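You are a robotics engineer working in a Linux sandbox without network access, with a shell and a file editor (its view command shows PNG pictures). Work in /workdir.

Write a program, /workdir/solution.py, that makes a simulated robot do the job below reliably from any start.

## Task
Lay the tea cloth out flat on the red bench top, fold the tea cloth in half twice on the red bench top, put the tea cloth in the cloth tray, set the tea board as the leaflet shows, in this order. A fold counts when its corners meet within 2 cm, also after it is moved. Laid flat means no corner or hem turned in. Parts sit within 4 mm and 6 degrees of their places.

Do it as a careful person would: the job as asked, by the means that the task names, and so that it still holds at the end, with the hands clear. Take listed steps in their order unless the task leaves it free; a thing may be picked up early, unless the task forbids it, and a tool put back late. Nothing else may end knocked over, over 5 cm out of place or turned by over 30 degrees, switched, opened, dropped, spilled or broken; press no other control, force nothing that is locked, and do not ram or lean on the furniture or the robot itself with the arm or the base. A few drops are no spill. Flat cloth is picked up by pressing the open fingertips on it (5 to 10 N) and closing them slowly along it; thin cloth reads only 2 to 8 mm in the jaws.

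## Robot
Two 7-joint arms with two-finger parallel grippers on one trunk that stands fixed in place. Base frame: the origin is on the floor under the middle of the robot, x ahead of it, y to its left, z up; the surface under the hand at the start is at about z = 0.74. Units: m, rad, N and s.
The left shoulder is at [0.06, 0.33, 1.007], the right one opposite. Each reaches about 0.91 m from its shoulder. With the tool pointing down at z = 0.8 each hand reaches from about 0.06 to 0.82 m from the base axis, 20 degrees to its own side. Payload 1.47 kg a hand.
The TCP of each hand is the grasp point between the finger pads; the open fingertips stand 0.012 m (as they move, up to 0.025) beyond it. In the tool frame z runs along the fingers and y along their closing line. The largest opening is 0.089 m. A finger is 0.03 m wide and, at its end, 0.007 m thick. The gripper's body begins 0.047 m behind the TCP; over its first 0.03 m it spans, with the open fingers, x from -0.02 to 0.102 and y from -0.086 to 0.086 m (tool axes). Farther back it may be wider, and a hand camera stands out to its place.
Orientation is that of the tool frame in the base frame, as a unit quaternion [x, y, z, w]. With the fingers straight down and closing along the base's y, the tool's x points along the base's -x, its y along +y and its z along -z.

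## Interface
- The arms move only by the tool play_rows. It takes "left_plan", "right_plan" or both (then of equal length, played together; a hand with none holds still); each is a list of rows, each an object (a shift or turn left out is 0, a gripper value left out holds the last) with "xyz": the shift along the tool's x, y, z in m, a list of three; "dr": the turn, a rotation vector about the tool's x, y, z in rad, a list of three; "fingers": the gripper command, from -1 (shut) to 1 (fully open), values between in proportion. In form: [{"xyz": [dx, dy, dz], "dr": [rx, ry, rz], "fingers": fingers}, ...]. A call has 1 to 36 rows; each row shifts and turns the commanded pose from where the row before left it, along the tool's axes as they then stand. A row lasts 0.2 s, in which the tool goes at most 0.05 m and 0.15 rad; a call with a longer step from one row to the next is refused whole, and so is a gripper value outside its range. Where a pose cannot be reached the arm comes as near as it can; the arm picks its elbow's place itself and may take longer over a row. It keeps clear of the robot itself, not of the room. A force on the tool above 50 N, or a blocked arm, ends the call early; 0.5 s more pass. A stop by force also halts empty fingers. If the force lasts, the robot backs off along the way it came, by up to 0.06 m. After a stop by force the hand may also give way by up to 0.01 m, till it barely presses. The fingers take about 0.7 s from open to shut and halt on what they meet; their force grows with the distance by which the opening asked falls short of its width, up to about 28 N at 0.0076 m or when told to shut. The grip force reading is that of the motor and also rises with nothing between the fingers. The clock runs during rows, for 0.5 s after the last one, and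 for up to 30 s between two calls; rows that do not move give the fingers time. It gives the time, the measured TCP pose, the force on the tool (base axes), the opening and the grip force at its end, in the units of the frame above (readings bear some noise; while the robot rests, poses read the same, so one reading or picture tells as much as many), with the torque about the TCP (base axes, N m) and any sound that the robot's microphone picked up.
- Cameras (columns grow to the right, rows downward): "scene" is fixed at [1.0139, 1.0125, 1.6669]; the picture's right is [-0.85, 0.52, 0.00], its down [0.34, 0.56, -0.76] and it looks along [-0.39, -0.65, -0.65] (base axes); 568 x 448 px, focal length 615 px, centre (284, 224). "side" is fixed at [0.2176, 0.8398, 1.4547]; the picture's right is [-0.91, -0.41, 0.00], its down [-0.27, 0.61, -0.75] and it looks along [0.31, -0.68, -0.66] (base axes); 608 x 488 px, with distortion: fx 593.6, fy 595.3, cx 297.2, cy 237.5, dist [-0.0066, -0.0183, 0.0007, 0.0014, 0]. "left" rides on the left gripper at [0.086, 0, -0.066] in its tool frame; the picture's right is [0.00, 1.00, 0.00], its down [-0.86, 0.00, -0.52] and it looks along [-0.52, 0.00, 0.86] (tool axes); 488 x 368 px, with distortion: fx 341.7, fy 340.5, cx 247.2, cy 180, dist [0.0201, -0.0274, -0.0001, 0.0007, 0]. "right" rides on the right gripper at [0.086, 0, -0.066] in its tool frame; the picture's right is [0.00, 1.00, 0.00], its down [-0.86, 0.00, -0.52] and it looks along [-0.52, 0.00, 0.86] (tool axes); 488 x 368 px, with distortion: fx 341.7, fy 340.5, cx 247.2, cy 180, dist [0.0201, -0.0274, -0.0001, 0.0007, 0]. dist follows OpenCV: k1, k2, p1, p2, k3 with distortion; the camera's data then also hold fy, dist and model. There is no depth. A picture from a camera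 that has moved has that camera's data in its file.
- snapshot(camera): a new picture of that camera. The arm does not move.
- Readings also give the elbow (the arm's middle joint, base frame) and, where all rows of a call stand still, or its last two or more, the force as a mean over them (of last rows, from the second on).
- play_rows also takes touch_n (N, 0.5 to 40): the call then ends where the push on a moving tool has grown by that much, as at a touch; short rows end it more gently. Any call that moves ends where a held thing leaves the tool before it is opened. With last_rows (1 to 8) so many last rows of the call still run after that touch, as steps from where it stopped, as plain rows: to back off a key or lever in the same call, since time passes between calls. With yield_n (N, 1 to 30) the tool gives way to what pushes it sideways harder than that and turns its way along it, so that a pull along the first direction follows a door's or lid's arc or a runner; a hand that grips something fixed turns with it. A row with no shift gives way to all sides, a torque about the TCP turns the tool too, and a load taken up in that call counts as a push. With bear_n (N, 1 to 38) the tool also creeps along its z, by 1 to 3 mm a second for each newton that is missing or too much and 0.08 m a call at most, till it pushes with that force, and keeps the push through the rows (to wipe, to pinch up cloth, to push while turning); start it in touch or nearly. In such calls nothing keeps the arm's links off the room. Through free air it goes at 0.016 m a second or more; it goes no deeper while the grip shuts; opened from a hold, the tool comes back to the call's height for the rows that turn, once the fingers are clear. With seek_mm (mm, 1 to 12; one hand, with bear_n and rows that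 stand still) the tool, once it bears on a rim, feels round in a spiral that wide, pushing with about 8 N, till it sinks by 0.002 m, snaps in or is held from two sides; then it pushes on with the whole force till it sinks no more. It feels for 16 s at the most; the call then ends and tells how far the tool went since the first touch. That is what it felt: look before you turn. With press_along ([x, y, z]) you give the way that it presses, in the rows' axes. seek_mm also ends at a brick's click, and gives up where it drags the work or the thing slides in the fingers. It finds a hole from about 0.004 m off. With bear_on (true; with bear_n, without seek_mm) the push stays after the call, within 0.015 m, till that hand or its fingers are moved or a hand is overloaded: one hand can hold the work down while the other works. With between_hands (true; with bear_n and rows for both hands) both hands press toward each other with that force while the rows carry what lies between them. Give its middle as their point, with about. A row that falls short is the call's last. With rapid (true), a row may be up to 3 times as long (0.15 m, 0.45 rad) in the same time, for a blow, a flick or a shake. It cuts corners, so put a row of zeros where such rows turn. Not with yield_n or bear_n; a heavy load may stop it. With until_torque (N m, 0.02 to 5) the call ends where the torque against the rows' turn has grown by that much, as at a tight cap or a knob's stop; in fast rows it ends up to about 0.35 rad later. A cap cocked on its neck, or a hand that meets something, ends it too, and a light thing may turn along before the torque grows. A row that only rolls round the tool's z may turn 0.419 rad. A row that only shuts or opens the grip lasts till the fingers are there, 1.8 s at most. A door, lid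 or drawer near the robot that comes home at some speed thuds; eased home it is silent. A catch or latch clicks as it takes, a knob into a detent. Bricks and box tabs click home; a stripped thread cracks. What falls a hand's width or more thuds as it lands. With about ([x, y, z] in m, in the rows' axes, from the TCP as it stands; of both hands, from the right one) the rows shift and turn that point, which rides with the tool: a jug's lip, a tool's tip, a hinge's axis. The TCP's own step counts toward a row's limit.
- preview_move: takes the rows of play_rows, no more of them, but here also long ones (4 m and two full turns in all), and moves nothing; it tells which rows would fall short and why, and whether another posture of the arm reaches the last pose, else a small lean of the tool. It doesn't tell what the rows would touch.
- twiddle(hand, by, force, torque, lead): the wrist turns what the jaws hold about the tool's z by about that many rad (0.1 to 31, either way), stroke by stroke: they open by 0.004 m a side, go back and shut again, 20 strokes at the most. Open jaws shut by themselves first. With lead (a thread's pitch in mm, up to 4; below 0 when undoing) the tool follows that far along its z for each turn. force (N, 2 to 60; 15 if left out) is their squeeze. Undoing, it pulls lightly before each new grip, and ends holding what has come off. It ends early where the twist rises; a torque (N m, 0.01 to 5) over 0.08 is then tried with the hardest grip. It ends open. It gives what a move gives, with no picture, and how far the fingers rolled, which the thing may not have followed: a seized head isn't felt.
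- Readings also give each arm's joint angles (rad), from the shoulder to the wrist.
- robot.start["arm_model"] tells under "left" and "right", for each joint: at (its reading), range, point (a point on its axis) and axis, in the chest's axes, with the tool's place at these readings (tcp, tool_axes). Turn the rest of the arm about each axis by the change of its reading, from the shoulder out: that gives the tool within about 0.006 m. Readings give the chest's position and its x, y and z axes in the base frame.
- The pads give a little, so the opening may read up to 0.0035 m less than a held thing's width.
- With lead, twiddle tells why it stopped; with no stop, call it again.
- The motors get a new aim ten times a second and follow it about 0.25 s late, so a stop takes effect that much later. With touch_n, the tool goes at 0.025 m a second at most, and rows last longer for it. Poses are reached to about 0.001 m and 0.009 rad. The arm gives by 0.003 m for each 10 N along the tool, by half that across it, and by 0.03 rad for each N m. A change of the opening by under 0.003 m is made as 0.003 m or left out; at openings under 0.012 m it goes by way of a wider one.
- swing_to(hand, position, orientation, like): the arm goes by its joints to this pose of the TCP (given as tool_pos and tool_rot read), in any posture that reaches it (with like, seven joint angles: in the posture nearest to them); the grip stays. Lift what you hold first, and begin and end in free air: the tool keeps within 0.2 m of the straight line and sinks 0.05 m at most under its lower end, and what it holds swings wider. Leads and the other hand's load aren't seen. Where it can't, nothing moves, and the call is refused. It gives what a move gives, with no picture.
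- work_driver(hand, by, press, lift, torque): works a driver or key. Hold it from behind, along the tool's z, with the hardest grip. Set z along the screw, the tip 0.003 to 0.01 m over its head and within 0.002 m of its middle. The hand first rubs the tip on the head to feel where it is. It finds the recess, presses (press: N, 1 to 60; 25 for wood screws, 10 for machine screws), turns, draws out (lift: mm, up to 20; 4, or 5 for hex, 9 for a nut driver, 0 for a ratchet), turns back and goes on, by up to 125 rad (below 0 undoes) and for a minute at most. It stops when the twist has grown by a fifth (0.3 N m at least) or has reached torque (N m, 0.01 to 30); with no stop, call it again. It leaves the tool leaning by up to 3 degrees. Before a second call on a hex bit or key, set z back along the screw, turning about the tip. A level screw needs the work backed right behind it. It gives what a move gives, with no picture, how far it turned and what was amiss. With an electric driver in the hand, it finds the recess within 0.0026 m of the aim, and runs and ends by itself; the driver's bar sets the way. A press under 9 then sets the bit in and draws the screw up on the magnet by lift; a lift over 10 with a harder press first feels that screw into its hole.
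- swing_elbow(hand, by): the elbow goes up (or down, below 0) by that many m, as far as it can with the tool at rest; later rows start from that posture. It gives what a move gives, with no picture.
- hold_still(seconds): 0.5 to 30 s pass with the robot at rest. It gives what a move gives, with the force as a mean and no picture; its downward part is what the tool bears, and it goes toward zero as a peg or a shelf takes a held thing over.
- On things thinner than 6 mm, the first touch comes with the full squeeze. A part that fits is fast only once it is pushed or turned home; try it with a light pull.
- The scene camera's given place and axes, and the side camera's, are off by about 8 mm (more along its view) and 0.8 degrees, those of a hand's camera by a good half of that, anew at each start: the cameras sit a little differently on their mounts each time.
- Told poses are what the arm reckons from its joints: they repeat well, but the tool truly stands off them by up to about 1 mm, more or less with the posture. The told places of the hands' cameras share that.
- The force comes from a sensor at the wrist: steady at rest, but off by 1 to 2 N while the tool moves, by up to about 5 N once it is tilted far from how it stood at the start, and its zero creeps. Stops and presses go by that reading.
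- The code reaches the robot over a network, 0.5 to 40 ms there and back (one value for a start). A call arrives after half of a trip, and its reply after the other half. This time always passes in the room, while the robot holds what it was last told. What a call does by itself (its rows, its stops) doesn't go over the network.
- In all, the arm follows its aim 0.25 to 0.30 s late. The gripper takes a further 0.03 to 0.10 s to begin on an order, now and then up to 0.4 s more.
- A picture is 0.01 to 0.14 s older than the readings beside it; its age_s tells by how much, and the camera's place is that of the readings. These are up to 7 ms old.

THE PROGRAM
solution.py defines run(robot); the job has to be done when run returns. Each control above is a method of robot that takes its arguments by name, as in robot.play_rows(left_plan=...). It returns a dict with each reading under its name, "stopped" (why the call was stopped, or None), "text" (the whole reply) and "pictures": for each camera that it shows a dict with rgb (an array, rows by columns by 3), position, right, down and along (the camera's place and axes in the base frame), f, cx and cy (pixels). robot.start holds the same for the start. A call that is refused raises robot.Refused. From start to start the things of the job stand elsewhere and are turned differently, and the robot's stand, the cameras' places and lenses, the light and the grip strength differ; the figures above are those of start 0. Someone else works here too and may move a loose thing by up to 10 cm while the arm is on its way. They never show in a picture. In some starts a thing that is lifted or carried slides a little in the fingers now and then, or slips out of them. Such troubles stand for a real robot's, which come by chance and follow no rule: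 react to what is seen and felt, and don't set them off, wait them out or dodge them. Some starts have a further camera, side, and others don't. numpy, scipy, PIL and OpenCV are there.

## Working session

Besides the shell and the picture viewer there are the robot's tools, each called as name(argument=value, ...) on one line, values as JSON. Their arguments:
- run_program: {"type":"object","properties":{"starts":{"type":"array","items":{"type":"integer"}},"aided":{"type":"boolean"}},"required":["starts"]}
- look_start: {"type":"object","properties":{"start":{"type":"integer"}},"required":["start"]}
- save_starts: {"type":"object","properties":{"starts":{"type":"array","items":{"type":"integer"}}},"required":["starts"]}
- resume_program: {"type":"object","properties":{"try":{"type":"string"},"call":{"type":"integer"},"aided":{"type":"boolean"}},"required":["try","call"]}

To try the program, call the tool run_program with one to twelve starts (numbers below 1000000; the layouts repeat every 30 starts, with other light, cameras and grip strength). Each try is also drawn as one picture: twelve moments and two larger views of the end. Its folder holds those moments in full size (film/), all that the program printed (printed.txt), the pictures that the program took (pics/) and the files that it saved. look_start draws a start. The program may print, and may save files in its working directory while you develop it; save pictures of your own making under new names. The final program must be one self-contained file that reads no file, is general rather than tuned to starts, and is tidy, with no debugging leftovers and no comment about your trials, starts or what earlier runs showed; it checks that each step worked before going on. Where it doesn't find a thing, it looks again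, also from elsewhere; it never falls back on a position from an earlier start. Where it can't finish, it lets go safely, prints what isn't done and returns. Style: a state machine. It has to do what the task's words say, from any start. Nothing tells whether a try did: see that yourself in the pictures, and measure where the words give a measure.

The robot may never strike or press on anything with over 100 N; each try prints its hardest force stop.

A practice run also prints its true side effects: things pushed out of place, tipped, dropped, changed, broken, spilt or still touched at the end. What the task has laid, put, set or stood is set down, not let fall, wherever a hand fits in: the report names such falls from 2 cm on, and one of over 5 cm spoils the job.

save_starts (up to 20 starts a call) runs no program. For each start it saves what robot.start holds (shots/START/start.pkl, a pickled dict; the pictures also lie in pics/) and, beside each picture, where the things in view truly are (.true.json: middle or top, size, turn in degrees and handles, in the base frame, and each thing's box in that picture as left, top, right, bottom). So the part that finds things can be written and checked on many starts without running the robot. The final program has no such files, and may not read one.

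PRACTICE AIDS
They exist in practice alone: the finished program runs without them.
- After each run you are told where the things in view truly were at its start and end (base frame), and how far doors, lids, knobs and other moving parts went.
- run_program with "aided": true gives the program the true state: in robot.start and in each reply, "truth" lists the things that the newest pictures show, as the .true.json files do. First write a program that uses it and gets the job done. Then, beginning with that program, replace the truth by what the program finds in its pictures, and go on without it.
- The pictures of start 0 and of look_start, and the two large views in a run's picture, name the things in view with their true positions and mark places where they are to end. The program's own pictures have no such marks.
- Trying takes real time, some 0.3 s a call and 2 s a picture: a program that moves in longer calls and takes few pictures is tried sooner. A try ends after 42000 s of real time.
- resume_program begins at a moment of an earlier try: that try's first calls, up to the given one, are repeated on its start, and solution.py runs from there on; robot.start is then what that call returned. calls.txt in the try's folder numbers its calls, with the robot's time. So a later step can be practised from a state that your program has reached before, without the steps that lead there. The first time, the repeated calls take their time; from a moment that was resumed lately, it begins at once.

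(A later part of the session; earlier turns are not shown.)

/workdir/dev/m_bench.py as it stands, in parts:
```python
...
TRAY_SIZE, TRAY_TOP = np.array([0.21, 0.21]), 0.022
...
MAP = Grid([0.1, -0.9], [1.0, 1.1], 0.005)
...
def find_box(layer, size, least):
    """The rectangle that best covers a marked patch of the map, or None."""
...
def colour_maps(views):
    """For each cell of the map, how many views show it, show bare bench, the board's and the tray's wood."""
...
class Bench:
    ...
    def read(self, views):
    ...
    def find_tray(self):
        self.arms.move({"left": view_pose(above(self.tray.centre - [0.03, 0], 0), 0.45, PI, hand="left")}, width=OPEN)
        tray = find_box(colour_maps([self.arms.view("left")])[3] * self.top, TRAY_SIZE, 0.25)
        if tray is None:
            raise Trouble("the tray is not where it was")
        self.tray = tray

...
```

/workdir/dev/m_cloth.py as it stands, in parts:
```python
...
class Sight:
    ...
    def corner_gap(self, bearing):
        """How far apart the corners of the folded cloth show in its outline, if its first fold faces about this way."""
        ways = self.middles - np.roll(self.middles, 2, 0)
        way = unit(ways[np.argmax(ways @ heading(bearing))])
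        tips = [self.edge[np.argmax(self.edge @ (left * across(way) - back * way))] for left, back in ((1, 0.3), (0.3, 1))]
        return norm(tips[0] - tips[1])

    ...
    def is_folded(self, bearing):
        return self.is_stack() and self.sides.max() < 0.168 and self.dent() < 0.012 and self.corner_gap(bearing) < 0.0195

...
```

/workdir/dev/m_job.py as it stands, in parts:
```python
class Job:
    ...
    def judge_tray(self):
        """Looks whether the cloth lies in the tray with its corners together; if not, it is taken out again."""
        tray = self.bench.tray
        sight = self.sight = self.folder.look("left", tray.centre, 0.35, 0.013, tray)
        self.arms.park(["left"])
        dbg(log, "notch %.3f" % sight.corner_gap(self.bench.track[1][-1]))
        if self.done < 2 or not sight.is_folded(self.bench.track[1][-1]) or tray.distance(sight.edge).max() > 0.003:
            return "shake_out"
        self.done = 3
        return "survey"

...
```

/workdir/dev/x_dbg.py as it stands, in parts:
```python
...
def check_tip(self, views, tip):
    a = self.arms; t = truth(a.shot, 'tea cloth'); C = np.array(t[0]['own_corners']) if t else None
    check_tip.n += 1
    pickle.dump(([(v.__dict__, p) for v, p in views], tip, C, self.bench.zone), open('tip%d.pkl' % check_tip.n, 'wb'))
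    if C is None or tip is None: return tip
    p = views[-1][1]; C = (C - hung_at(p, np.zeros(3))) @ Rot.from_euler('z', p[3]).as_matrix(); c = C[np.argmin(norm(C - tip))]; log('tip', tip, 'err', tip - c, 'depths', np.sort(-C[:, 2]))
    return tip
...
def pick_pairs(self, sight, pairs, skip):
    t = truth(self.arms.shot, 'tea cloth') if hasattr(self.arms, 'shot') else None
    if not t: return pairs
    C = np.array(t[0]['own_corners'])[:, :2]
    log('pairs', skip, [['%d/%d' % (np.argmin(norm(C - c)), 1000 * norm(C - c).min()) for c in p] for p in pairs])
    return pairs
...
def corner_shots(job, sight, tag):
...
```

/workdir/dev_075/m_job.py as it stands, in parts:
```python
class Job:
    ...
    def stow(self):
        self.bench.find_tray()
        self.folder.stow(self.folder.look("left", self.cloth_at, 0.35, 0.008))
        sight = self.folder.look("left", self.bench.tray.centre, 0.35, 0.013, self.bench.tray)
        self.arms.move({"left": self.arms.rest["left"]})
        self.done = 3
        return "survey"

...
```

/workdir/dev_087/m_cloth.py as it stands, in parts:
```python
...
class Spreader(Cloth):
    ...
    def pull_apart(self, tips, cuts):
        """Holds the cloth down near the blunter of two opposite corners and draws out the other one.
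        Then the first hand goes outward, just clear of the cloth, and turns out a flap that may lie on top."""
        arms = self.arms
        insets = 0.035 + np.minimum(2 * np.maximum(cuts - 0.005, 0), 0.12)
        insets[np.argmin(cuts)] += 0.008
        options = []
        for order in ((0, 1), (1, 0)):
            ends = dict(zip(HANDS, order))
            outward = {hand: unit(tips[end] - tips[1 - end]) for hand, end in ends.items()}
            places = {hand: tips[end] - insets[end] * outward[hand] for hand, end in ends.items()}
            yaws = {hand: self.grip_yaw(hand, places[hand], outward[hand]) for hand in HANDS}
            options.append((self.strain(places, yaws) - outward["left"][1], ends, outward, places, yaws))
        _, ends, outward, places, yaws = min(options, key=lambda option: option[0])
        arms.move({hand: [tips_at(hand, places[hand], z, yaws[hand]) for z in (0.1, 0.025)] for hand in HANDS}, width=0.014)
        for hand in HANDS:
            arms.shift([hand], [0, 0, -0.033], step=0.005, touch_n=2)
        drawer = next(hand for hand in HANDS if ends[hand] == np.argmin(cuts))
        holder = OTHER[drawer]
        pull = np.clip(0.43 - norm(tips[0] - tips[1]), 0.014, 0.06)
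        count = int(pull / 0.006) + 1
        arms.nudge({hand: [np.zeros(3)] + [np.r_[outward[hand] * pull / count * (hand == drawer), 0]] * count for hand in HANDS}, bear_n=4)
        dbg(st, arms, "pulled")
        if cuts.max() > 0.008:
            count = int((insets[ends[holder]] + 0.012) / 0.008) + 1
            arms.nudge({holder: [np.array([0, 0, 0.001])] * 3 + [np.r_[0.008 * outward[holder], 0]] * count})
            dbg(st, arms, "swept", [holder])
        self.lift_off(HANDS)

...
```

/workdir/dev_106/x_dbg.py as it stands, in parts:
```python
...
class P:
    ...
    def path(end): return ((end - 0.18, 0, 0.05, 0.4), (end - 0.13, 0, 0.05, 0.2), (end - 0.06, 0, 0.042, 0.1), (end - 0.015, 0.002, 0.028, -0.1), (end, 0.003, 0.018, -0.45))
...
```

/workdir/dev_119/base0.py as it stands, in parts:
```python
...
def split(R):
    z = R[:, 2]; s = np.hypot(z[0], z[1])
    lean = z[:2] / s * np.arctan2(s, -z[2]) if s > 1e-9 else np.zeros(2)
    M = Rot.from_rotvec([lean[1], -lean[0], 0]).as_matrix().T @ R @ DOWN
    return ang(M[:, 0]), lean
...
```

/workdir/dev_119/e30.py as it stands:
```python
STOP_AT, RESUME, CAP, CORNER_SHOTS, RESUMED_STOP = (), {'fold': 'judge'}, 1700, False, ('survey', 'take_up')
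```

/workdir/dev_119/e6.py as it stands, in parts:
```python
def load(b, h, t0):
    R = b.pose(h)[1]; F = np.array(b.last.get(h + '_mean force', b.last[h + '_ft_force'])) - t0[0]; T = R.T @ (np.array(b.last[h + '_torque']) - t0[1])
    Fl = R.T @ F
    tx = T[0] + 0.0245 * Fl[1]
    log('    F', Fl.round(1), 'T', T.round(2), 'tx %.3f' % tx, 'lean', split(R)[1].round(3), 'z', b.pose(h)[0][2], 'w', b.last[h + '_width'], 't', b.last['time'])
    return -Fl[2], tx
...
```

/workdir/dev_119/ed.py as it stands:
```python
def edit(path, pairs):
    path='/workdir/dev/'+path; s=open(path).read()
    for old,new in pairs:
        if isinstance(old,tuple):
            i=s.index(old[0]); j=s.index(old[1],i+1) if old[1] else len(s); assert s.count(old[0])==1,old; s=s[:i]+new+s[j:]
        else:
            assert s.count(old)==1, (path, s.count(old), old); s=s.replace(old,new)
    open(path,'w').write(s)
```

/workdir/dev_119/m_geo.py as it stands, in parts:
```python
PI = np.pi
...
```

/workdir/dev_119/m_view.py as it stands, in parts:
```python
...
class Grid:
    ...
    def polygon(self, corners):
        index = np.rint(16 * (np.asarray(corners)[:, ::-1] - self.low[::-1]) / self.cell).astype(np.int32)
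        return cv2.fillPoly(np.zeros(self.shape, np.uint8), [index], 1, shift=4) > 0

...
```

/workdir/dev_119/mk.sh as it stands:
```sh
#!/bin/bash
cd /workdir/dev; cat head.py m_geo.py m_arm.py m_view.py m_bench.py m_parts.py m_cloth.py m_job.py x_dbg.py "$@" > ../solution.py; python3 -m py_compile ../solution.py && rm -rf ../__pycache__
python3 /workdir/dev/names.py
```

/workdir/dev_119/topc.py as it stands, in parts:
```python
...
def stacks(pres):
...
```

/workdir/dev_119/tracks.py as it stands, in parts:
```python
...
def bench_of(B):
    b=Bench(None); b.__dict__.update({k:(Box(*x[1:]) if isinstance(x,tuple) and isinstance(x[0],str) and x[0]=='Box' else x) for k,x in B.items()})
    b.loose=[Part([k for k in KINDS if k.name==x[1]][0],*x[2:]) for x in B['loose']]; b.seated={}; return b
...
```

```bash
cd /workdir; cat > /tmp/t.py <<'Q'
import sys; sys.path.insert(0,'/workdir/dev')
exec(open('/workdir/dev/tracks.py').read().split("if __name__=='__main__':\n  out")[0])
for d,last,v,G,s,C,lev in stacks(['100','107']):
    if last=='fold': continue
    B=[x for x in (pickle.load(open(f,'rb')) for f in sorted(glob.glob(d+'/state*.pkl'),key=lambda f:float(f.split('state')[-1][:-4]))) if x[0]=='judge_tray'][0][4]
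    b=bench_of(B); L=colour_maps([v])[3]*b.top
    r=[find_box(x,TRAY_SIZE,.25) for x in (L,np.maximum(L,MAP.polygon(s.edge)))]
    print(d[-3:],[x and (np.round(1000*(x.centre-b.tray.centre)).tolist(),round(float((x.yaw-b.tray.yaw+PI/4)%(PI/2)-PI/4),2)) for x in r], s.is_folded(b.track[1][-1]), round(s.corner_gap(b.track[1][-1])*1000))
Q
python3 /tmp/t.py
```

```text
311 [([0.0, 0.0], 0.0), ([0.0, 0.0], 0.0)] True 8
319 [([5.0, 0.0], 0.0), ([5.0, 0.0], 0.0)] True 14
323 [([0.0, 10.0], 0.0), ([0.0, 10.0], 0.0)] True 6
324 [([0.0, 5.0], 0.0), ([0.0, 5.0], 0.0)] False 30
327 [([0.0, 5.0], 0.0), ([0.0, 5.0], 0.0)] True 4
328 [([0.0, 0.0], 0.0), ([0.0, 0.0], 0.0)] True 9
332 [([0.0, 5.0], 0.0), ([0.0, 5.0], 0.0)] True 9
334 [([0.0, 5.0], 0.03), ([0.0, 5.0], 0.03)] True 7
336 [([5.0, 5.0], -0.03), ([5.0, 5.0], -0.03)] True 12
338 [([5.0, 0.0], 0.0), ([5.0, 0.0], 0.0)] False 21
339 [([0.0, 15.0], 0.0), ([0.0, 15.0], 0.0)] True 8
340 [([5.0, 5.0], 0.0), ([5.0, 5.0], 0.0)] True 13
342 [([0.0, 0.0], 0.0), ([0.0, 0.0], 0.0)] True 19
343 [([0.0, 5.0], 0.0), ([0.0, 5.0], 0.0)] False 35
345 [([0.0, 0.0], 0.0), ([0.0, 0.0], 0.0)] True 5
```

```bash
cd /workdir/dev; cat > /tmp/e.py <<'Q'
from ed import edit
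edit('m_job.py',[
('''        tray = self.bench.tray
        sight = self.sight''','''        self.bench.find_tray()
        tray = self.bench.tray
        sight = self.sight'''),("max() > 0.003:","max() > 0.008:")])
Q
PYTHONPATH=. python3 /tmp/e.py; echo "STOP_AT, RESUME, CAP, CORNER_SHOTS, RESUMED_STOP = (), {'fold': 'judge'}, 1900, False, ()" > e30.py; cd ..; bash dev/mk.sh e30.py; cat dev/mock3.py | head -70
```

```text
undefined {'hung_at'}
"""kinematic mock of the whole job with real survey data and a drawn cloth: catches exceptions, hand gaps and reach"""
import sys,pickle,os,time,inspect; sys.path.insert(0,'/workdir'); sys.path.insert(0,'/workdir/dev')
os.makedirs('/tmp/mock',exist_ok=True)
import numpy as np,cv2
start=pickle.load(open('/workdir/shots/0/start.pkl','rb')); os.chdir('/tmp/mock')
import solution as S
from scipy.spatial.transform import Rotation as Rot
QUIET='-q' in sys.argv
L0=S.log
if QUIET: S.log=lambda *a: L0(*a) if str(a[0]).startswith(('TROUBLE','stow','zone','Trace','SHORT')) or 'Error' in str(a[0]) else None
def load(path):
    D,T=pickle.load(open(path,'rb')); out=[]
    for tag,h,d,p,tr in D:
        v=S.View.__new__(S.View); v.__dict__.update(d); v.tag=tag; out.append(v)
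    return out,T
def stack(): 
    f=sys._getframe(); n=[]
    while f: n.append(f.f_code.co_name); f=f.f_back
    return n
class Robot:
    class Refused(Exception): pass
    def __init__(s): s.start=dict(start); s.r=dict(s.start); s.r['left_joint angles']=s.r['right_joint angles']=[0]*7; s.n=0; s.told=set(); s.hangs=0; s.judged=0
    def rep(s,**k): s.n+=1; return dict(s.r,stopped=None,text='',**k)
    def warn(s,tag,*a):
        key=(tag,[n for n in stack() if n not in ('stack','warn','play_rows','play2','nudge','call','play','move','shift')][0])
        if key not in s.told: s.told.add(key); print('  ',*key,*a)
    def play_rows(s,left_plan=None,right_plan=None,**o):
        assert not(left_plan and right_plan) or len(left_plan)==len(right_plan)
        part='take' in stack()
        if 'lower' in stack() and o.get('touch_n') and abs(np.sum([r['xyz'] for r in left_plan or right_plan],0)[2])>.015:
            h='left' if left_plan else 'right'; s.play2(left_plan,right_plan,part); s.r[h+'_tool_pos']=s.r[h+'_tool_pos']+[0,0,.025]; return dict(s.rep(),stopped='touch')
        return s.play2(left_plan,right_plan,part)
    def play2(s,left_plan,right_plan,part):
        for i in range(len(left_plan or right_plan)):
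            assert i<36
            for h,P in(('left',left_plan),('right',right_plan)):
                if not P: continue
                r=P[i]; R=Rot.from_quat(s.r[h+'_tool_rot']); assert S.norm(r.get('xyz',[0]))<=.0501 and S.norm(r.get('dr',[0]))<=.1501,r
                s.r[h+'_tool_pos']=np.array(s.r[h+'_tool_pos'])+R.apply(r.get('xyz',[0,0,0]))
                s.r[h+'_tool_rot']=(R*Rot.from_rotvec(r.get('dr',[0,0,0]))).as_quat()
                if 'fingers' in r:
                    w=(r['fingers']+1)/2*.089; s.r[h+'_width']=w if w>0 else s.r[h+'_width']-.021 if part else .004 if 'squeeze_edge' in stack() else .0024
            a=S.Arms(s); a.last=s.r; g=S.arm_gap({h:a.pose(h) for h in S.HANDS})
            if g<0.0: s.warn('GAP',round(g,3),a.pose('left'),a.pose('right'))
            for h in S.HANDS:
                p=a.pose(h); d=S.wrist_distance(h,p)
                if d>.655 or d<.15: s.warn('REACH '+h,round(d,3),p)
                if abs(S.twist(h,p,p[3]))>2.8: s.warn('TWIST '+h,round(S.twist(h,p,p[3]),2),p)
                b=Robot.job.bench
                if b.zone is not None and not part and p[2]<1.0 and not {'carry','let_go','lower','seat','take_up'}&set(stack()):
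                    sh=S.hand_shape(s.r[h+'_width']); C=p[:3]+sh[:,:3]@S.rotation(p).T; cl=b.clutter; b.clutter=cl&False; D,H=b.surroundings(C); b.clutter=cl
                    G=np.hypot(np.maximum(D,0),np.maximum(C[:,2:]-.74-H,0))-sh[:,3:]
                    if G.min()<0 and 'stow' not in stack(): s.warn('HIT '+h,round(G.min(),3),'height',H[np.argmin(G.min(0))],p)
        s.r['time']+=.2*(i+1)+.5
        return s.rep()
    def swing_to(s,hand,position,orientation,like=None): s.r[hand+'_tool_pos']=position; s.r[hand+'_tool_rot']=orientation; return s.rep()
    def hold_still(s,seconds): s.r['time']+=seconds; return s.rep()
    def snapshot(s,camera):
        if camera=='scene': return dict(truth=[])
        N=stack(); b=Robot.job.bench
        if 'squeeze_edge' in N: return dict(pictures={camera:dict(start['pictures'][camera],rgb=np.zeros((368,488,3),np.uint8)+np.uint8([130,60,55]))},truth=[])
        if not {'look','hanging_tip','find_tray'}&set(N): return dict(pictures={camera:start['pictures'][camera]},truth=[])
        R=Rot.from_quat(s.r[camera+'_tool_rot']).as_matrix(); A=R@S.CAMERA_AXES; o=S.OTHER[camera]
        pic=dict(start['pictures'][camera],right=A[:,0],down=A[:,1],along=A[:,2],position=s.r[camera+'_tool_pos']+R@S.CAMERA_AT)
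        im=np.zeros((368,488,3),np.uint8)+np.uint8([130,60,55]); v=S.View(dict(pic,rgb=im),.089); p=np.array(s.r[o+'_tool_pos']); col=(210,180,150)
        def rect(c,a,b_,yaw=0): return np.c_[c+S.turned(np.array([[a*i,b_*j] for i,j in((1,1),(1,-1),(-1,-1),(-1,1))])/2,yaw),np.full(4,.742)]
        if 'hanging_tip' in N:
            s.hangs+=1; L=.25 if s.hangs<9 else .41; Ro=Rot.from_quat(s.r[o+'_tool_rot']).as_matrix()
            P=p+np.array([[0,0,0],[.02,.01,L],[.05,0,L-.06],[-.05,0,L-.06],[0,.05,L-.06],[0,-.05,L-.06]])@Ro.T
        elif 'find_tray' in N: P=rect(b.tray.centre,.21,.21,b.tray.yaw); col=(160,92,72)
```

```bash
cd /workdir/dev; PYTHONPATH=. python3 -c "
from ed import edit
edit('x_dbg.py',[(('def check_tip(','def pick_pairs('),''),(('def corner_shots(','class Counted'),'')])"; cd ..; bash dev/mk.sh e30.py; timeout 550 python3 dev/mock3.py -q 107 120 121 2>&1 | cut -c1-220 | tail -20
```

```text
clock 23:46:58
== 107
zone [.525 .   ] near .325 far .76 parts 8
   REACH left slide_jaws 0.657 [ 0.801  0.402  0.777  2.092  0.053 -0.039]
107 calls 564 time 920 cpu 17 Counter({'set_board': 15, 'judge': 8, 'clear': 5, 'tow': 3, 'smooth': 2, 'wake': 1, 'shake_out': 1, 'lay_anew': 1, 'fold': 1, 'stow': 1, 'judge_tray': 1, 'survey': 1})
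== 120
zone [.525 .   ] near .325 far .82 parts 8
120 calls 583 time 952 cpu 18 Counter({'set_board': 15, 'judge': 8, 'clear': 6, 'tow': 3, 'smooth': 2, 'wake': 1, 'shake_out': 1, 'lay_anew': 1, 'fold': 1, 'stow': 1, 'judge_tray': 1, 'survey': 1})
== 121
zone [.48 .  ] near .275 far .8 parts 8
121 calls 546 time 897 cpu 19 Counter({'set_board': 12, 'clear': 8, 'judge': 8, 'tow': 3, 'smooth': 2, 'wake': 1, 'shake_out': 1, 'lay_anew': 1, 'fold': 1, 'stow': 1, 'judge_tray': 1, 'survey': 1})
```

run_program(starts=[346,347,348,349,350,351,352,353,361,365,367,371], aided=true)

```text
start 346: the program ran to its end; ended at 1097 s after 587 calls; force stops 0; side effects: none; picture: runs/123_start346/film.png
truly, at the start (base frame, m): tea cloth middle [0.597, 0.28, 0.762], its own corners [[0.566, 0.375, 0.742], [0.537, 0.287, 0.755], [0.526, 0.192, 0.741], [0.707, 0.289, 0.741]], 26% lying open; red bench top top [0.725, 0.23, 0.74], turned -90.0 degrees; tray top [0.758, 0.529, 0.745], turned -96.0 degrees; tea board middle [0.423, 0.496, 0.751], turned -90.0 degrees; brewing pot middle [0.682, -0.111, 0.771], turned -125.0 degrees; leaf caddy middle [0.456, 0.116, 0.772], turned -19.0 degrees; tasting cup middle [0.41, 0.295, 0.759], turned 160.0 degrees; tasting cup middle [0.491, 0.006, 0.759], turned 117.0 degrees; tasting cup middle [0.557, -0.067, 0.759], turned 169.0 degrees; tasting cup middle [0.649, 0.08, 0.759], turned 81.0 degrees; tea strainer middle [0.51, -0.184, 0.762], turned 166.0 degrees; pot lid middle [0.418, 0.206, 0.755], turned 53.0 degrees
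truly, at the end (base frame, m): tea cloth middle [0.762, 0.535, 0.75], its own corners [[0.681, 0.479, 0.757], [0.684, 0.48, 0.758], [0.685, 0.474, 0.76], [0.695, 0.486, 0.752]], 26% lying open; red bench top top [0.725, 0.23, 0.74], turned -90.0 degrees; tray top [0.76, 0.537, 0.745], turned -96.0 degrees; tea board middle [0.423, 0.496, 0.751], turned -90.0 degrees; brewing pot middle [0.461, 0.544, 0.783], turned -44.0 degrees; leaf caddy middle [0.46, 0.448, 0.784], turned 24.0 degrees; tasting cup middle [0.385, 0.528, 0.771], turned -146.0 degrees; tasting cup middle [0.385, 0.4, 0.771], turned -160.0 degrees; tasting cup middle [0.385, 0.592, 0.771], turned -123.0 degrees; tasting cup middle [0.385, 0.463, 0.771], turned 162.0 degrees; tea strainer middle [0.461, 0.544, 0.8], turned -105.0 degrees; pot lid middle [0.461, 0.544, 0.825], turned 102.0 degrees

start 347: the program ran to its end; ended at 1906 s after 878 calls; force stops 0; side effects: none; picture: runs/123_start347/film.png
truly, at the start (base frame, m): tea cloth middle [0.639, -0.038, 0.757], its own corners [[0.628, 0.06, 0.744], [0.582, -0.018, 0.741], [0.562, -0.111, 0.741], [0.726, -0.059, 0.742]], 25% lying open; red bench top top [0.725, 0.03, 0.74], turned -90.0 degrees; tray top [0.741, 0.363, 0.745], turned -68.0 degrees; tea board middle [0.452, 0.388, 0.751], turned -84.0 degrees; brewing pot middle [0.426, -0.268, 0.771], turned -46.0 degrees; leaf caddy middle [0.632, -0.284, 0.772], turned -25.0 degrees; tasting cup middle [0.408, 0.042, 0.759], turned -174.0 degrees; tasting cup middle [0.751, -0.375, 0.759], turned 174.0 degrees; tasting cup middle [0.415, -0.125, 0.759], turned 65.0 degrees; tasting cup middle [0.552, -0.166, 0.759], turned 52.0 degrees; tea strainer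 middle [0.56, -0.495, 0.762], turned -150.0 degrees; pot lid middle [0.383, -0.402, 0.755], turned -79.0 degrees
truly, at the end (base frame, m): tea cloth middle [0.598, -0.02, 0.743], its own corners [[0.687, 0.122, 0.742], [0.459, 0.131, 0.741], [0.452, -0.158, 0.741], [0.715, -0.158, 0.741]], 86% lying open; red bench top top [0.725, 0.03, 0.74], turned -90.0 degrees; tray top [0.741, 0.363, 0.745], turned -68.0 degrees; tea board middle [0.452, 0.388, 0.751], turned -84.0 degrees; brewing pot middle [0.481, -0.381, 0.771], turned -63.0 degrees; leaf caddy middle [0.632, -0.284, 0.772], turned -25.0 degrees; tasting cup middle [0.579, 0.52, 0.759], turned -115.0 degrees; tasting cup middle [0.751, -0.375, 0.759], turned 174.0 degrees; tasting cup middle [0.399, 0.58, 0.759], turned 152.0 degrees; tasting cup middle [0.581, -0.361, 0.759], turned 20.0 degrees; tea strainer middle [0.56, -0.495, 0.762], turned -150.0 degrees; pot lid middle [0.383, -0.402, 0.755], turned -79.0 degrees

start 348: the program ran to its end; ended at 1904 s after 889 calls; force stops 0; side effects: none; picture: runs/123_start348/film.png
truly, at the start (base frame, m): tea cloth middle [0.653, -0.095, 0.758], its own corners [[0.606, -0.007, 0.745], [0.605, -0.104, 0.741], [0.617, -0.183, 0.741], [0.734, -0.077, 0.741]], 24% lying open; red bench top top [0.775, -0.12, 0.74], turned -90.0 degrees; tray top [0.72, 0.224, 0.745], turned -90.0 degrees; tea board middle [0.502, 0.312, 0.751], turned -92.0 degrees; brewing pot middle [0.762, -0.308, 0.771], turned -55.0 degrees; leaf caddy middle [0.434, -0.11, 0.772], turned -61.0 degrees; tasting cup middle [0.676, -0.392, 0.759], turned -34.0 degrees; tasting cup middle [0.453, -0.191, 0.759], turned -135.0 degrees; tasting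 cup middle [0.584, -0.52, 0.759], turned -33.0 degrees; tasting cup middle [0.528, -0.336, 0.759], turned 133.0 degrees; tea strainer middle [0.451, -0.302, 0.762], turned -5.0 degrees; pot lid middle [0.66, -0.287, 0.755], turned 129.0 degrees; cloth tray middle [0.72, 0.224, 0.749], turned -90.0 degrees
truly, at the end (base frame, m): tea cloth middle [0.587, -0.034, 0.746], its own corners [[0.548, -0.108, 0.741], [0.523, -0.133, 0.741], [0.554, 0.111, 0.743], [0.542, 0.119, 0.741]], 47% lying open; red bench top top [0.775, -0.12, 0.74], turned -90.0 degrees; tray top [0.72, 0.224, 0.745], turned -90.0 degrees; tea board middle [0.502, 0.312, 0.751], turned -92.0 degrees; brewing pot middle [0.739, -0.46, 0.771], turned -68.0 degrees; leaf caddy middle [0.658, 0.441, 0.772], turned 0.0 degrees; tasting cup middle [0.676, -0.392, 0.759], turned -34.0 degrees; tasting cup middle [0.459, 0.521, 0.759], turned -52.0 degrees; tasting cup middle [0.584, -0.52, 0.759], turned -33.0 degrees; tasting cup middle [0.638, -0.46, 0.759], turned 145.0 degrees; tea strainer middle [0.436, -0.519, 0.762], turned -37.0 degrees; pot lid middle [0.517, -0.459, 0.755], turned 107.0 degrees
clear: a move was stopped: stopped in row 4 (right hand): the held thing left the tool; the commanded pose is now the measured one
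lay_anew: the pinch holds no cloth
fold: the folds are not clean

start 349: the program ran to its end; ended at 1417 s after 734 calls; force stops 0; side effects: none; picture: runs/123_start349/film.png
truly, at the start (base frame, m): tea cloth middle [0.513, 0.277, 0.772], its own corners [[0.499, 0.378, 0.741], [0.469, 0.29, 0.751], [0.454, 0.177, 0.789], [0.584, 0.296, 0.742]], 21% lying open; red bench top top [0.725, 0.33, 0.74], turned -90.0 degrees; tray top [0.743, 0.666, 0.745], turned -115.0 degrees; tea board middle [0.434, 0.589, 0.751], turned -85.0 degrees; brewing pot middle [0.489, 0.17, 0.771], turned 23.0 degrees; leaf caddy middle [0.42, 0.052, 0.772], turned -146.0 degrees; tasting cup middle [0.587, 0.095, 0.759], turned -42.0 degrees; tasting cup middle [0.496, -0.021, 0.759], turned -179.0 degrees; tasting cup middle [0.714, 0.193, 0.759], turned 167.0 degrees; tasting cup middle [0.615, -0.06, 0.759], turned -145.0 degrees; tea strainer middle [0.463, -0.167, 0.762], turned 120.0 degrees; pot lid middle [0.422, 0.328, 0.755], turned 110.0 degrees
truly, at the end (base frame, m): tea cloth middle [0.743, 0.66, 0.75], its own corners [[0.652, 0.621, 0.748], [0.652, 0.621, 0.749], [0.66, 0.611, 0.753], [0.652, 0.621, 0.746]], 26% lying open; red bench top top [0.725, 0.33, 0.74], turned -90.0 degrees; tray top [0.743, 0.666, 0.745], turned -115.0 degrees; tea board middle [0.434, 0.589, 0.751], turned -85.0 degrees; brewing pot middle [0.469, 0.641, 0.783], turned 149.0 degrees; leaf caddy middle [0.475, 0.544, 0.784], turned -81.0 degrees; tasting cup middle [0.388, 0.681, 0.771], turned -58.0 degrees; tasting cup middle [0.393, 0.617, 0.771], turned -89.0 degrees; tasting cup middle [0.405, 0.49, 0.771], turned -132.0 degrees; tasting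 cup middle [0.399, 0.553, 0.771], turned -21.0 degrees; tea strainer middle [0.469, 0.64, 0.8], turned -172.0 degrees; pot lid middle [0.468, 0.64, 0.825], turned 147.0 degrees
clear: the grip on the cup is not right

start 350: the program ran to its end; ended at 1643 s after 899 calls; force stops 0; side effects: none; picture: runs/123_start350/film.png
truly, at the start (base frame, m): tea cloth middle [0.641, 0.176, 0.757], its own corners [[0.642, 0.268, 0.746], [0.588, 0.207, 0.741], [0.57, 0.106, 0.741], [0.739, 0.162, 0.766]], 24% lying open; red bench top top [0.725, 0.23, 0.74], turned -90.0 degrees; tray top [0.697, 0.589, 0.745], turned -70.0 degrees; tea board middle [0.444, 0.588, 0.751], turned -83.0 degrees; brewing pot middle [0.42, 0.313, 0.771], turned 59.0 degrees; leaf caddy middle [0.471, 0.052, 0.772], turned -155.0 degrees; tasting cup middle [0.694, -0.193, 0.759], turned -142.0 degrees; tasting cup middle [0.533, -0.132, 0.759], turned 151.0 degrees; tasting cup middle [0.658, -0.095, 0.759], turned -123.0 degrees; tasting cup middle [0.407, -0.154, 0.759], turned 165.0 degrees; tea strainer middle [0.537, -0.232, 0.762], turned -131.0 degrees; pot lid middle [0.444, -0.252, 0.755], turned 149.0 degrees
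truly, at the end (base frame, m): tea cloth middle [0.697, 0.592, 0.749], its own corners [[0.605, 0.632, 0.748], [0.606, 0.628, 0.749], [0.607, 0.623, 0.751], [0.606, 0.629, 0.746]], 26% lying open; red bench top top [0.725, 0.23, 0.74], turned -90.0 degrees; tray top [0.697, 0.589, 0.745], turned -70.0 degrees; tea board middle [0.444, 0.576, 0.751], turned -83.0 degrees; brewing pot middle [0.476, 0.629, 0.783], turned 98.0 degrees; leaf caddy middle [0.486, 0.534, 0.784], turned -96.0 degrees; tasting cup middle [0.394, 0.668, 0.771], turned -37.0 degrees; tasting cup middle [0.417, 0.477, 0.771], turned -87.0 degrees; tasting cup middle [0.401, 0.602, 0.771], turned -19.0 degrees; tasting cup middle [0.409, 0.54, 0.771], turned -78.0 degrees; tea strainer middle [0.476, 0.63, 0.8], turned -31.0 degrees; pot lid middle [0.476, 0.631, 0.825], turned -108.0 degrees; cloth tray middle [0.697, 0.589, 0.749], turned -70.0 degrees
set_board: the caddy does not go into its place
set_board: the cup does not go into its place
set_board: the cup does not go into its place

start 351: the program ran to its end; ended at 1403 s after 786 calls; force stops 0; side effects: none; picture: runs/123_start351/film.png
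truly, at the start (base frame, m): tea cloth middle [0.551, 0.237, 0.757], its own corners [[0.525, 0.33, 0.745], [0.505, 0.234, 0.741], [0.496, 0.142, 0.741], [0.656, 0.241, 0.741]], 27% lying open; red bench top top [0.625, 0.23, 0.74], turned -90.0 degrees; tray top [0.606, 0.529, 0.745], turned -107.0 degrees; tea board middle [0.359, 0.46, 0.751], turned -88.0 degrees; brewing pot middle [0.464, 0.011, 0.771], turned -36.0 degrees; leaf caddy middle [0.591, 0.017, 0.772], turned 59.0 degrees; tasting cup middle [0.341, 0.242, 0.759], turned -97.0 degrees; tasting cup middle [0.262, 0.276, 0.759], turned 67.0 degrees; tasting cup middle [0.571, -0.225, 0.759], turned -137.0 degrees; tasting cup middle [0.543, -0.069, 0.759], turned 84.0 degrees; tea strainer middle [0.388, -0.188, 0.762], turned -130.0 degrees; pot lid middle [0.712, -0.082, 0.755], turned -31.0 degrees; cloth tray middle [0.606, 0.529, 0.749], turned -107.0 degrees
truly, at the end (base frame, m): tea cloth middle [0.603, 0.53, 0.749], its own corners [[0.512, 0.484, 0.75], [0.517, 0.483, 0.754], [0.52, 0.48, 0.755], [0.514, 0.486, 0.746]], 26% lying open; red bench top top [0.625, 0.23, 0.74], turned -90.0 degrees; tray top [0.608, 0.538, 0.745], turned -107.0 degrees; tea board middle [0.359, 0.46, 0.751], turned -88.0 degrees; brewing pot middle [0.395, 0.508, 0.783], turned 29.0 degrees; leaf caddy middle [0.398, 0.412, 0.784], turned 110.0 degrees; tasting cup middle [0.318, 0.554, 0.771], turned -35.0 degrees; tasting cup middle [0.32, 0.49, 0.771], turned 115.0 degrees; tasting cup middle [0.321, 0.427, 0.771], turned -117.0 degrees; tasting cup middle [0.324, 0.363, 0.771], turned 92.0 degrees; tea strainer middle [0.395, 0.509, 0.8], turned -42.0 degrees; pot lid middle [0.395, 0.508, 0.825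], turned 58.0 degrees; cloth tray middle [0.608, 0.538, 0.749], turned -107.0 degrees
set_board: the grip on the pot is not right
set_board: a move was stopped: stopped in row 11 (left hand): the held thing left the tool; the commanded pose is now the measured one
set_board: a move was stopped: stopped in row 5 (left hand): the held thing left the tool; the commanded pose is now the measured one

start 352: the program ran to its end; ended at 1685 s after 859 calls; force stops 0; side effects: none; picture: runs/123_start352/film.png
truly, at the start (base frame, m): tea cloth middle [0.526, 0.188, 0.759], its own corners [[0.487, 0.269, 0.749], [0.472, 0.179, 0.741], [0.472, 0.111, 0.741], [0.598, 0.196, 0.743]], 24% lying open; red bench top top [0.675, 0.18, 0.74], turned -90.0 degrees; tray top [0.673, 0.527, 0.745], turned -121.0 degrees; tea board middle [0.397, 0.424, 0.751], turned -87.0 degrees; brewing pot middle [0.343, -0.074, 0.771], turned -16.0 degrees; leaf caddy middle [0.457, 0.013, 0.772], turned -32.0 degrees; tasting cup middle [0.677, -0.129, 0.759], turned -165.0 degrees; tasting cup middle [0.517, -0.233, 0.759], turned 42.0 degrees; tasting cup middle [0.376, -0.219, 0.759], turned -94.0 degrees; tasting cup middle [0.385, -0.331, 0.759], turned 144.0 degrees; tea strainer middle [0.639, 0.046, 0.762], turned -26.0 degrees; pot lid middle [0.337, 0.123, 0.755], turned 146.0 degrees; cloth tray middle [0.673, 0.527, 0.749], turned -121.0 degrees
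truly, at the end (base frame, m): tea cloth middle [0.676, 0.523, 0.749], its own corners [[0.58, 0.493, 0.754], [0.597, 0.489, 0.758], [0.578, 0.494, 0.746], [0.581, 0.493, 0.748]], 26% lying open; red bench top top [0.675, 0.18, 0.74], turned -90.0 degrees; tray top [0.676, 0.533, 0.745], turned -121.0 degrees; tea board middle [0.393, 0.424, 0.751], turned -87.0 degrees; brewing pot middle [0.43, 0.475, 0.783], turned 63.0 degrees; leaf caddy middle [0.433, 0.377, 0.784], turned 14.0 degrees; tasting cup middle [0.351, 0.517, 0.771], turned -78.0 degrees; tasting cup middle [0.353, 0.453, 0.771], turned 153.0 degrees; tasting cup middle [0.359, 0.326, 0.771], turned -77.0 degrees; tasting cup middle [0.358, 0.391, 0.771], turned -177.0 degrees; tea strainer middle [0.431, 0.473, 0.8], turned 21.0 degrees; pot lid middle [0.431, 0.473, 0.825], turned -155.0 degrees; cloth tray middle [0.676, 0.533, 0.749], turned -121.0 degrees

start 353: the program ran to its end; ended at 1455 s after 810 calls; force stops 0; side effects: none; picture: runs/123_start353/film.png
truly, at the start (base frame, m): tea cloth middle [0.511, 0.334, 0.759], its own corners [[0.506, 0.424, 0.746], [0.461, 0.354, 0.741], [0.454, 0.278, 0.745], [0.617, 0.339, 0.741]], 24% lying open; red bench top top [0.625, 0.33, 0.74], turned -90.0 degrees; tray top [0.669, 0.596, 0.745], turned -98.0 degrees; tea board middle [0.349, 0.627, 0.751], turned -93.0 degrees; brewing pot middle [0.589, 0.198, 0.771], turned 131.0 degrees; leaf caddy middle [0.319, -0.038, 0.772], turned -159.0 degrees; tasting cup middle [0.342, 0.333, 0.759], turned 35.0 degrees; tasting cup middle [0.342, -0.188, 0.759], turned -114.0 degrees; tasting cup middle [0.364, 0.126, 0.759], turned 62.0 degrees; tasting cup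 middle [0.477, 0.017, 0.759], turned -6.0 degrees; tea strainer middle [0.501, -0.15, 0.762], turned -71.0 degrees; pot lid middle [0.358, 0.209, 0.755], turned 15.0 degrees
truly, at the end (base frame, m): tea cloth middle [0.671, 0.594, 0.749], its own corners [[0.588, 0.535, 0.748], [0.596, 0.533, 0.749], [0.6, 0.53, 0.75], [0.59, 0.535, 0.746]], 27% lying open; red bench top top [0.625, 0.33, 0.74], turned -90.0 degrees; tray top [0.671, 0.604, 0.745], turned -98.0 degrees; tea board middle [0.349, 0.627, 0.751], turned -93.0 degrees; brewing pot middle [0.39, 0.673, 0.783], turned -158.0 degrees; leaf caddy middle [0.384, 0.576, 0.784], turned -109.0 degrees; tasting cup middle [0.312, 0.661, 0.771], turned 88.0 degrees; tasting cup middle [0.305, 0.532, 0.771], turned -33.0 degrees; tasting cup middle [0.309, 0.597, 0.771], turned 118.0 degrees; tasting cup middle [0.316, 0.725, 0.771], turned 67.0 degrees; tea strainer middle [0.391, 0.672, 0.8], turned 20.0 degrees; pot lid middle [0.391, 0.673, 0.825], turned 83.0 degrees; cloth tray middle [0.671, 0.604, 0.749], turned -98.0 degrees
clear: a move was stopped: stopped in row 6 (right hand): the held thing left the tool; the commanded pose is now the measured one
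set_board: a move was stopped: stopped in row 7 (left hand): the held thing left the tool; the commanded pose is now the measured one
set_board: a move was stopped: stopped in row 26 (left hand): the held thing left the tool; the commanded pose is now the measured one

start 361: the program ran to its end; ended at 1377 s after 720 calls; force stops 0; side effects: none; picture: runs/123_start361/film.png
truly, at the start (base frame, m): tea cloth middle [0.559, 0.227, 0.76], its own corners [[0.513, 0.313, 0.742], [0.502, 0.216, 0.742], [0.499, 0.16, 0.741], [0.644, 0.213, 0.741]], 24% lying open; red bench top top [0.675, 0.28, 0.74], turned -90.0 degrees; tray top [0.628, 0.624, 0.745], turned -96.0 degrees; tea board middle [0.4, 0.598, 0.751], turned -91.0 degrees; brewing pot middle [0.352, 0.044, 0.771], turned -131.0 degrees; leaf caddy middle [0.545, 0.119, 0.772], turned 142.0 degrees; tasting cup middle [0.385, 0.386, 0.759], turned 25.0 degrees; tasting cup middle [0.429, -0.111, 0.759], turned -3.0 degrees; tasting cup middle [0.518, -0.26, 0.759], turned 180.0 degrees; tasting cup middle [0.628, -0.046, 0.759], turned -149.0 degrees; tea strainer middle [0.575, 0.03, 0.762], turned 90.0 degrees; pot lid middle [0.382, 0.156, 0.755], turned -10.0 degrees; cloth tray middle [0.628, 0.624, 0.749], turned -96.0 degrees
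truly, at the end (base frame, m): tea cloth middle [0.631, 0.622, 0.749], its own corners [[0.555, 0.556, 0.75], [0.565, 0.554, 0.753], [0.555, 0.558, 0.746], [0.555, 0.559, 0.748]], 26% lying open; red bench top top [0.675, 0.28, 0.74], turned -90.0 degrees; tray top [0.629, 0.632, 0.745], turned -96.0 degrees; tea board middle [0.4, 0.598, 0.751], turned -91.0 degrees; brewing pot middle [0.439, 0.646, 0.783], turned -47.0 degrees; leaf caddy middle [0.438, 0.55, 0.784], turned 160.0 degrees; tasting cup middle [0.362, 0.694, 0.771], turned 42.0 degrees; tasting cup middle [0.361, 0.502, 0.771], turned 79.0 degrees; tasting cup middle [0.361, 0.566, 0.771], turned -47.0 degrees; tasting cup middle [0.362, 0.63, 0.771], turned -68.0 degrees; tea strainer middle [0.438, 0.646, 0.8], turned 164.0 degrees; pot lid middle [0.439, 0.645, 0.825], turned 58.0 degrees; cloth tray middle [0.629, 0.632, 0.749], turned -96.0 degrees

start 365: the program ran to its end; ended at 1908 s after 990 calls; force stops 0; side effects: none; picture: runs/123_start365/film.png
truly, at the start (base frame, m): tea cloth middle [0.573, 0.291, 0.756], its own corners [[0.555, 0.385, 0.747], [0.529, 0.293, 0.741], [0.51, 0.202, 0.741], [0.673, 0.295, 0.741]], 30% lying open; red bench top top [0.675, 0.28, 0.74], turned -90.0 degrees; tray top [0.64, 0.519, 0.745], turned -81.0 degrees; tea board middle [0.405, 0.591, 0.751], turned -94.0 degrees; brewing pot middle [0.52, 0.038, 0.771], turned -34.0 degrees; leaf caddy middle [0.507, -0.207, 0.772], turned -29.0 degrees; tasting cup middle [0.378, 0.143, 0.759], turned 106.0 degrees; tasting cup middle [0.688, 0.05, 0.759], turned -54.0 degrees; tasting cup middle [0.392, -0.092, 0.759], turned -167.0 degrees; tasting cup middle [0.519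, -0.049, 0.759], turned -100.0 degrees; tea strainer middle [0.646, -0.054, 0.762], turned -55.0 degrees; pot lid middle [0.642, 0.194, 0.755], turned -4.0 degrees; cloth tray middle [0.64, 0.519, 0.749], turned -81.0 degrees
truly, at the end (base frame, m): tea cloth middle [0.641, 0.517, 0.749], its own corners [[0.578, 0.438, 0.75], [0.591, 0.435, 0.752], [0.58, 0.441, 0.746], [0.579, 0.438, 0.748]], 26% lying open; red bench top top [0.675, 0.28, 0.74], turned -90.0 degrees; tray top [0.639, 0.526, 0.745], turned -81.0 degrees; tea board middle [0.396, 0.582, 0.751], turned -94.0 degrees; brewing pot middle [0.437, 0.627, 0.783], turned 42.0 degrees; leaf caddy middle [0.43, 0.531, 0.784], turned 62.0 degrees; tasting cup middle [0.366, 0.68, 0.771], turned 163.0 degrees; tasting cup middle [0.36, 0.616, 0.771], turned 8.0 degrees; tasting cup middle [0.352, 0.488, 0.771], turned -84.0 degrees; tasting cup middle [0.356, 0.552, 0.771], turned 28.0 degrees; tea strainer middle [0.437, 0.626, 0.8], turned 17.0 degrees; pot lid middle [0.438, 0.626, 0.825], turned 76.0 degrees; cloth tray middle [0.639, 0.526, 0.749], turned -81.0 degrees
clear: the grip on the cup is not right
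set_board: the pot does not go into its place

start 367: the program ran to its end; ended at 1911 s after 901 calls; force stops 1, the hardest at 146 N; side effects: none; picture: runs/123_start367/film.png
truly, at the start (base frame, m): tea cloth middle [0.622, 0.405, 0.758], its own corners [[0.636, 0.487, 0.746], [0.574, 0.431, 0.743], [0.559, 0.336, 0.741], [0.704, 0.379, 0.741]], 22% lying open; red bench top top [0.725, 0.38, 0.74], turned -90.0 degrees; tray top [0.678, 0.738, 0.745], turned -79.0 degrees; tea board middle [0.45, 0.727, 0.751], turned -90.0 degrees; brewing pot middle [0.664, 0.238, 0.771], turned -24.0 degrees; leaf caddy middle [0.517, 0.163, 0.772], turned 164.0 degrees; tasting cup middle [0.624, 0.001, 0.759], turned 120.0 degrees; tasting cup middle [0.41, 0.315, 0.759], turned 118.0 degrees; tasting cup middle [0.536, 0.042, 0.759], turned 52.0 degrees; tasting cup middle [0.451, -0.056, 0.759], turned 16.0 degrees; tea strainer middle [0.667, 0.098, 0.762], turned -138.0 degrees; pot lid middle [0.532, -0.077, 0.755], turned -9.0 degrees
truly, at the end (base frame, m): tea cloth middle [0.524, -0.016, 0.745], its own corners [[0.39, -0.156, 0.759], [0.665, -0.162, 0.746], [0.672, 0.127, 0.741], [0.38, 0.125, 0.741]], 96% lying open; red bench top top [0.725, 0.38, 0.74], turned -90.0 degrees; tray top [0.678, 0.738, 0.745], turned -79.0 degrees; tea board middle [0.45, 0.727, 0.751], turned -90.0 degrees; brewing pot middle [0.5, 0.501, 0.771], turned 6.0 degrees; leaf caddy middle [0.38, 0.46, 0.772], turned -154.0 degrees; tasting cup middle [0.421, 0.541, 0.759], turned 169.0 degrees; tasting cup middle [0.41, 0.315, 0.759], turned 118.0 degrees; tasting cup middle [0.548, 0.198, 0.758], turned -86.0 degrees; tasting cup middle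 [0.38, 0.921, 0.759], turned 122.0 degrees; tea strainer middle [0.461, 0.401, 0.762], turned -106.0 degrees; pot lid middle [0.531, -0.073, 0.755], turned -18.0 degrees
draw_hem: something hard lies under the cloth
lay_anew: a move was stopped: stopped in row 22 (left hand): the force on the tool passed its limit at 146 N (the readings are from after the stop); the commanded pose is now the measured one

start 371: the program ran to its end; ended at 1409 s after 724 calls; force stops 0; side effects: none; picture: runs/123_start371/film.png
truly, at the start (base frame, m): tea cloth middle [0.628, 0.248, 0.76], its own corners [[0.579, 0.334, 0.744], [0.582, 0.239, 0.741], [0.6, 0.152, 0.741], [0.715, 0.278, 0.741]], 23% lying open; red bench top top [0.725, 0.23, 0.74], turned -90.0 degrees; tray top [0.764, 0.461, 0.745], turned -114.0 degrees; tea board middle [0.44, 0.548, 0.751], turned -83.0 degrees; brewing pot middle [0.592, -0.186, 0.771], turned -39.0 degrees; leaf caddy middle [0.444, -0.032, 0.772], turned 96.0 degrees; tasting cup middle [0.446, 0.089, 0.759], turned -67.0 degrees; tasting cup middle [0.57, -0.016, 0.759], turned 34.0 degrees; tasting cup middle [0.714, -0.028, 0.759], turned -129.0 degrees; tasting cup middle [0.719, 0.202, 0.759], turned -97.0 degrees; tea strainer middle [0.394, -0.115, 0.762], turned -55.0 degrees; pot lid middle [0.445, 0.21, 0.755], turned 55.0 degrees; leaflet middle [0.917, 0.045, 0.873], turned -93.0 degrees
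truly, at the end (base frame, m): tea cloth middle [0.767, 0.451, 0.75], its own corners [[0.669, 0.416, 0.752], [0.674, 0.413, 0.754], [0.679, 0.418, 0.746], [0.678, 0.418, 0.747]], 26% lying open; red bench top top [0.725, 0.23, 0.74], turned -90.0 degrees; tray top [0.764, 0.461, 0.745], turned -114.0 degrees; tea board middle [0.439, 0.541, 0.751], turned -81.0 degrees; brewing pot middle [0.469, 0.594, 0.783], turned 54.0 degrees; leaf caddy middle [0.484, 0.5, 0.784], turned 164.0 degrees; tasting cup middle [0.387, 0.63, 0.771], turned 9.0 degrees; tasting cup middle [0.407, 0.504, 0.771], turned 50.0 degrees; tasting cup middle [0.396, 0.566, 0.771], turned -46.0 degrees; tasting cup middle [0.417, 0.44, 0.771], turned -12.0 degrees; tea strainer middle [0.47, 0.595, 0.8], turned 23.0 degrees; pot lid middle [0.469, 0.595, 0.825], turned 108.0 degrees
```

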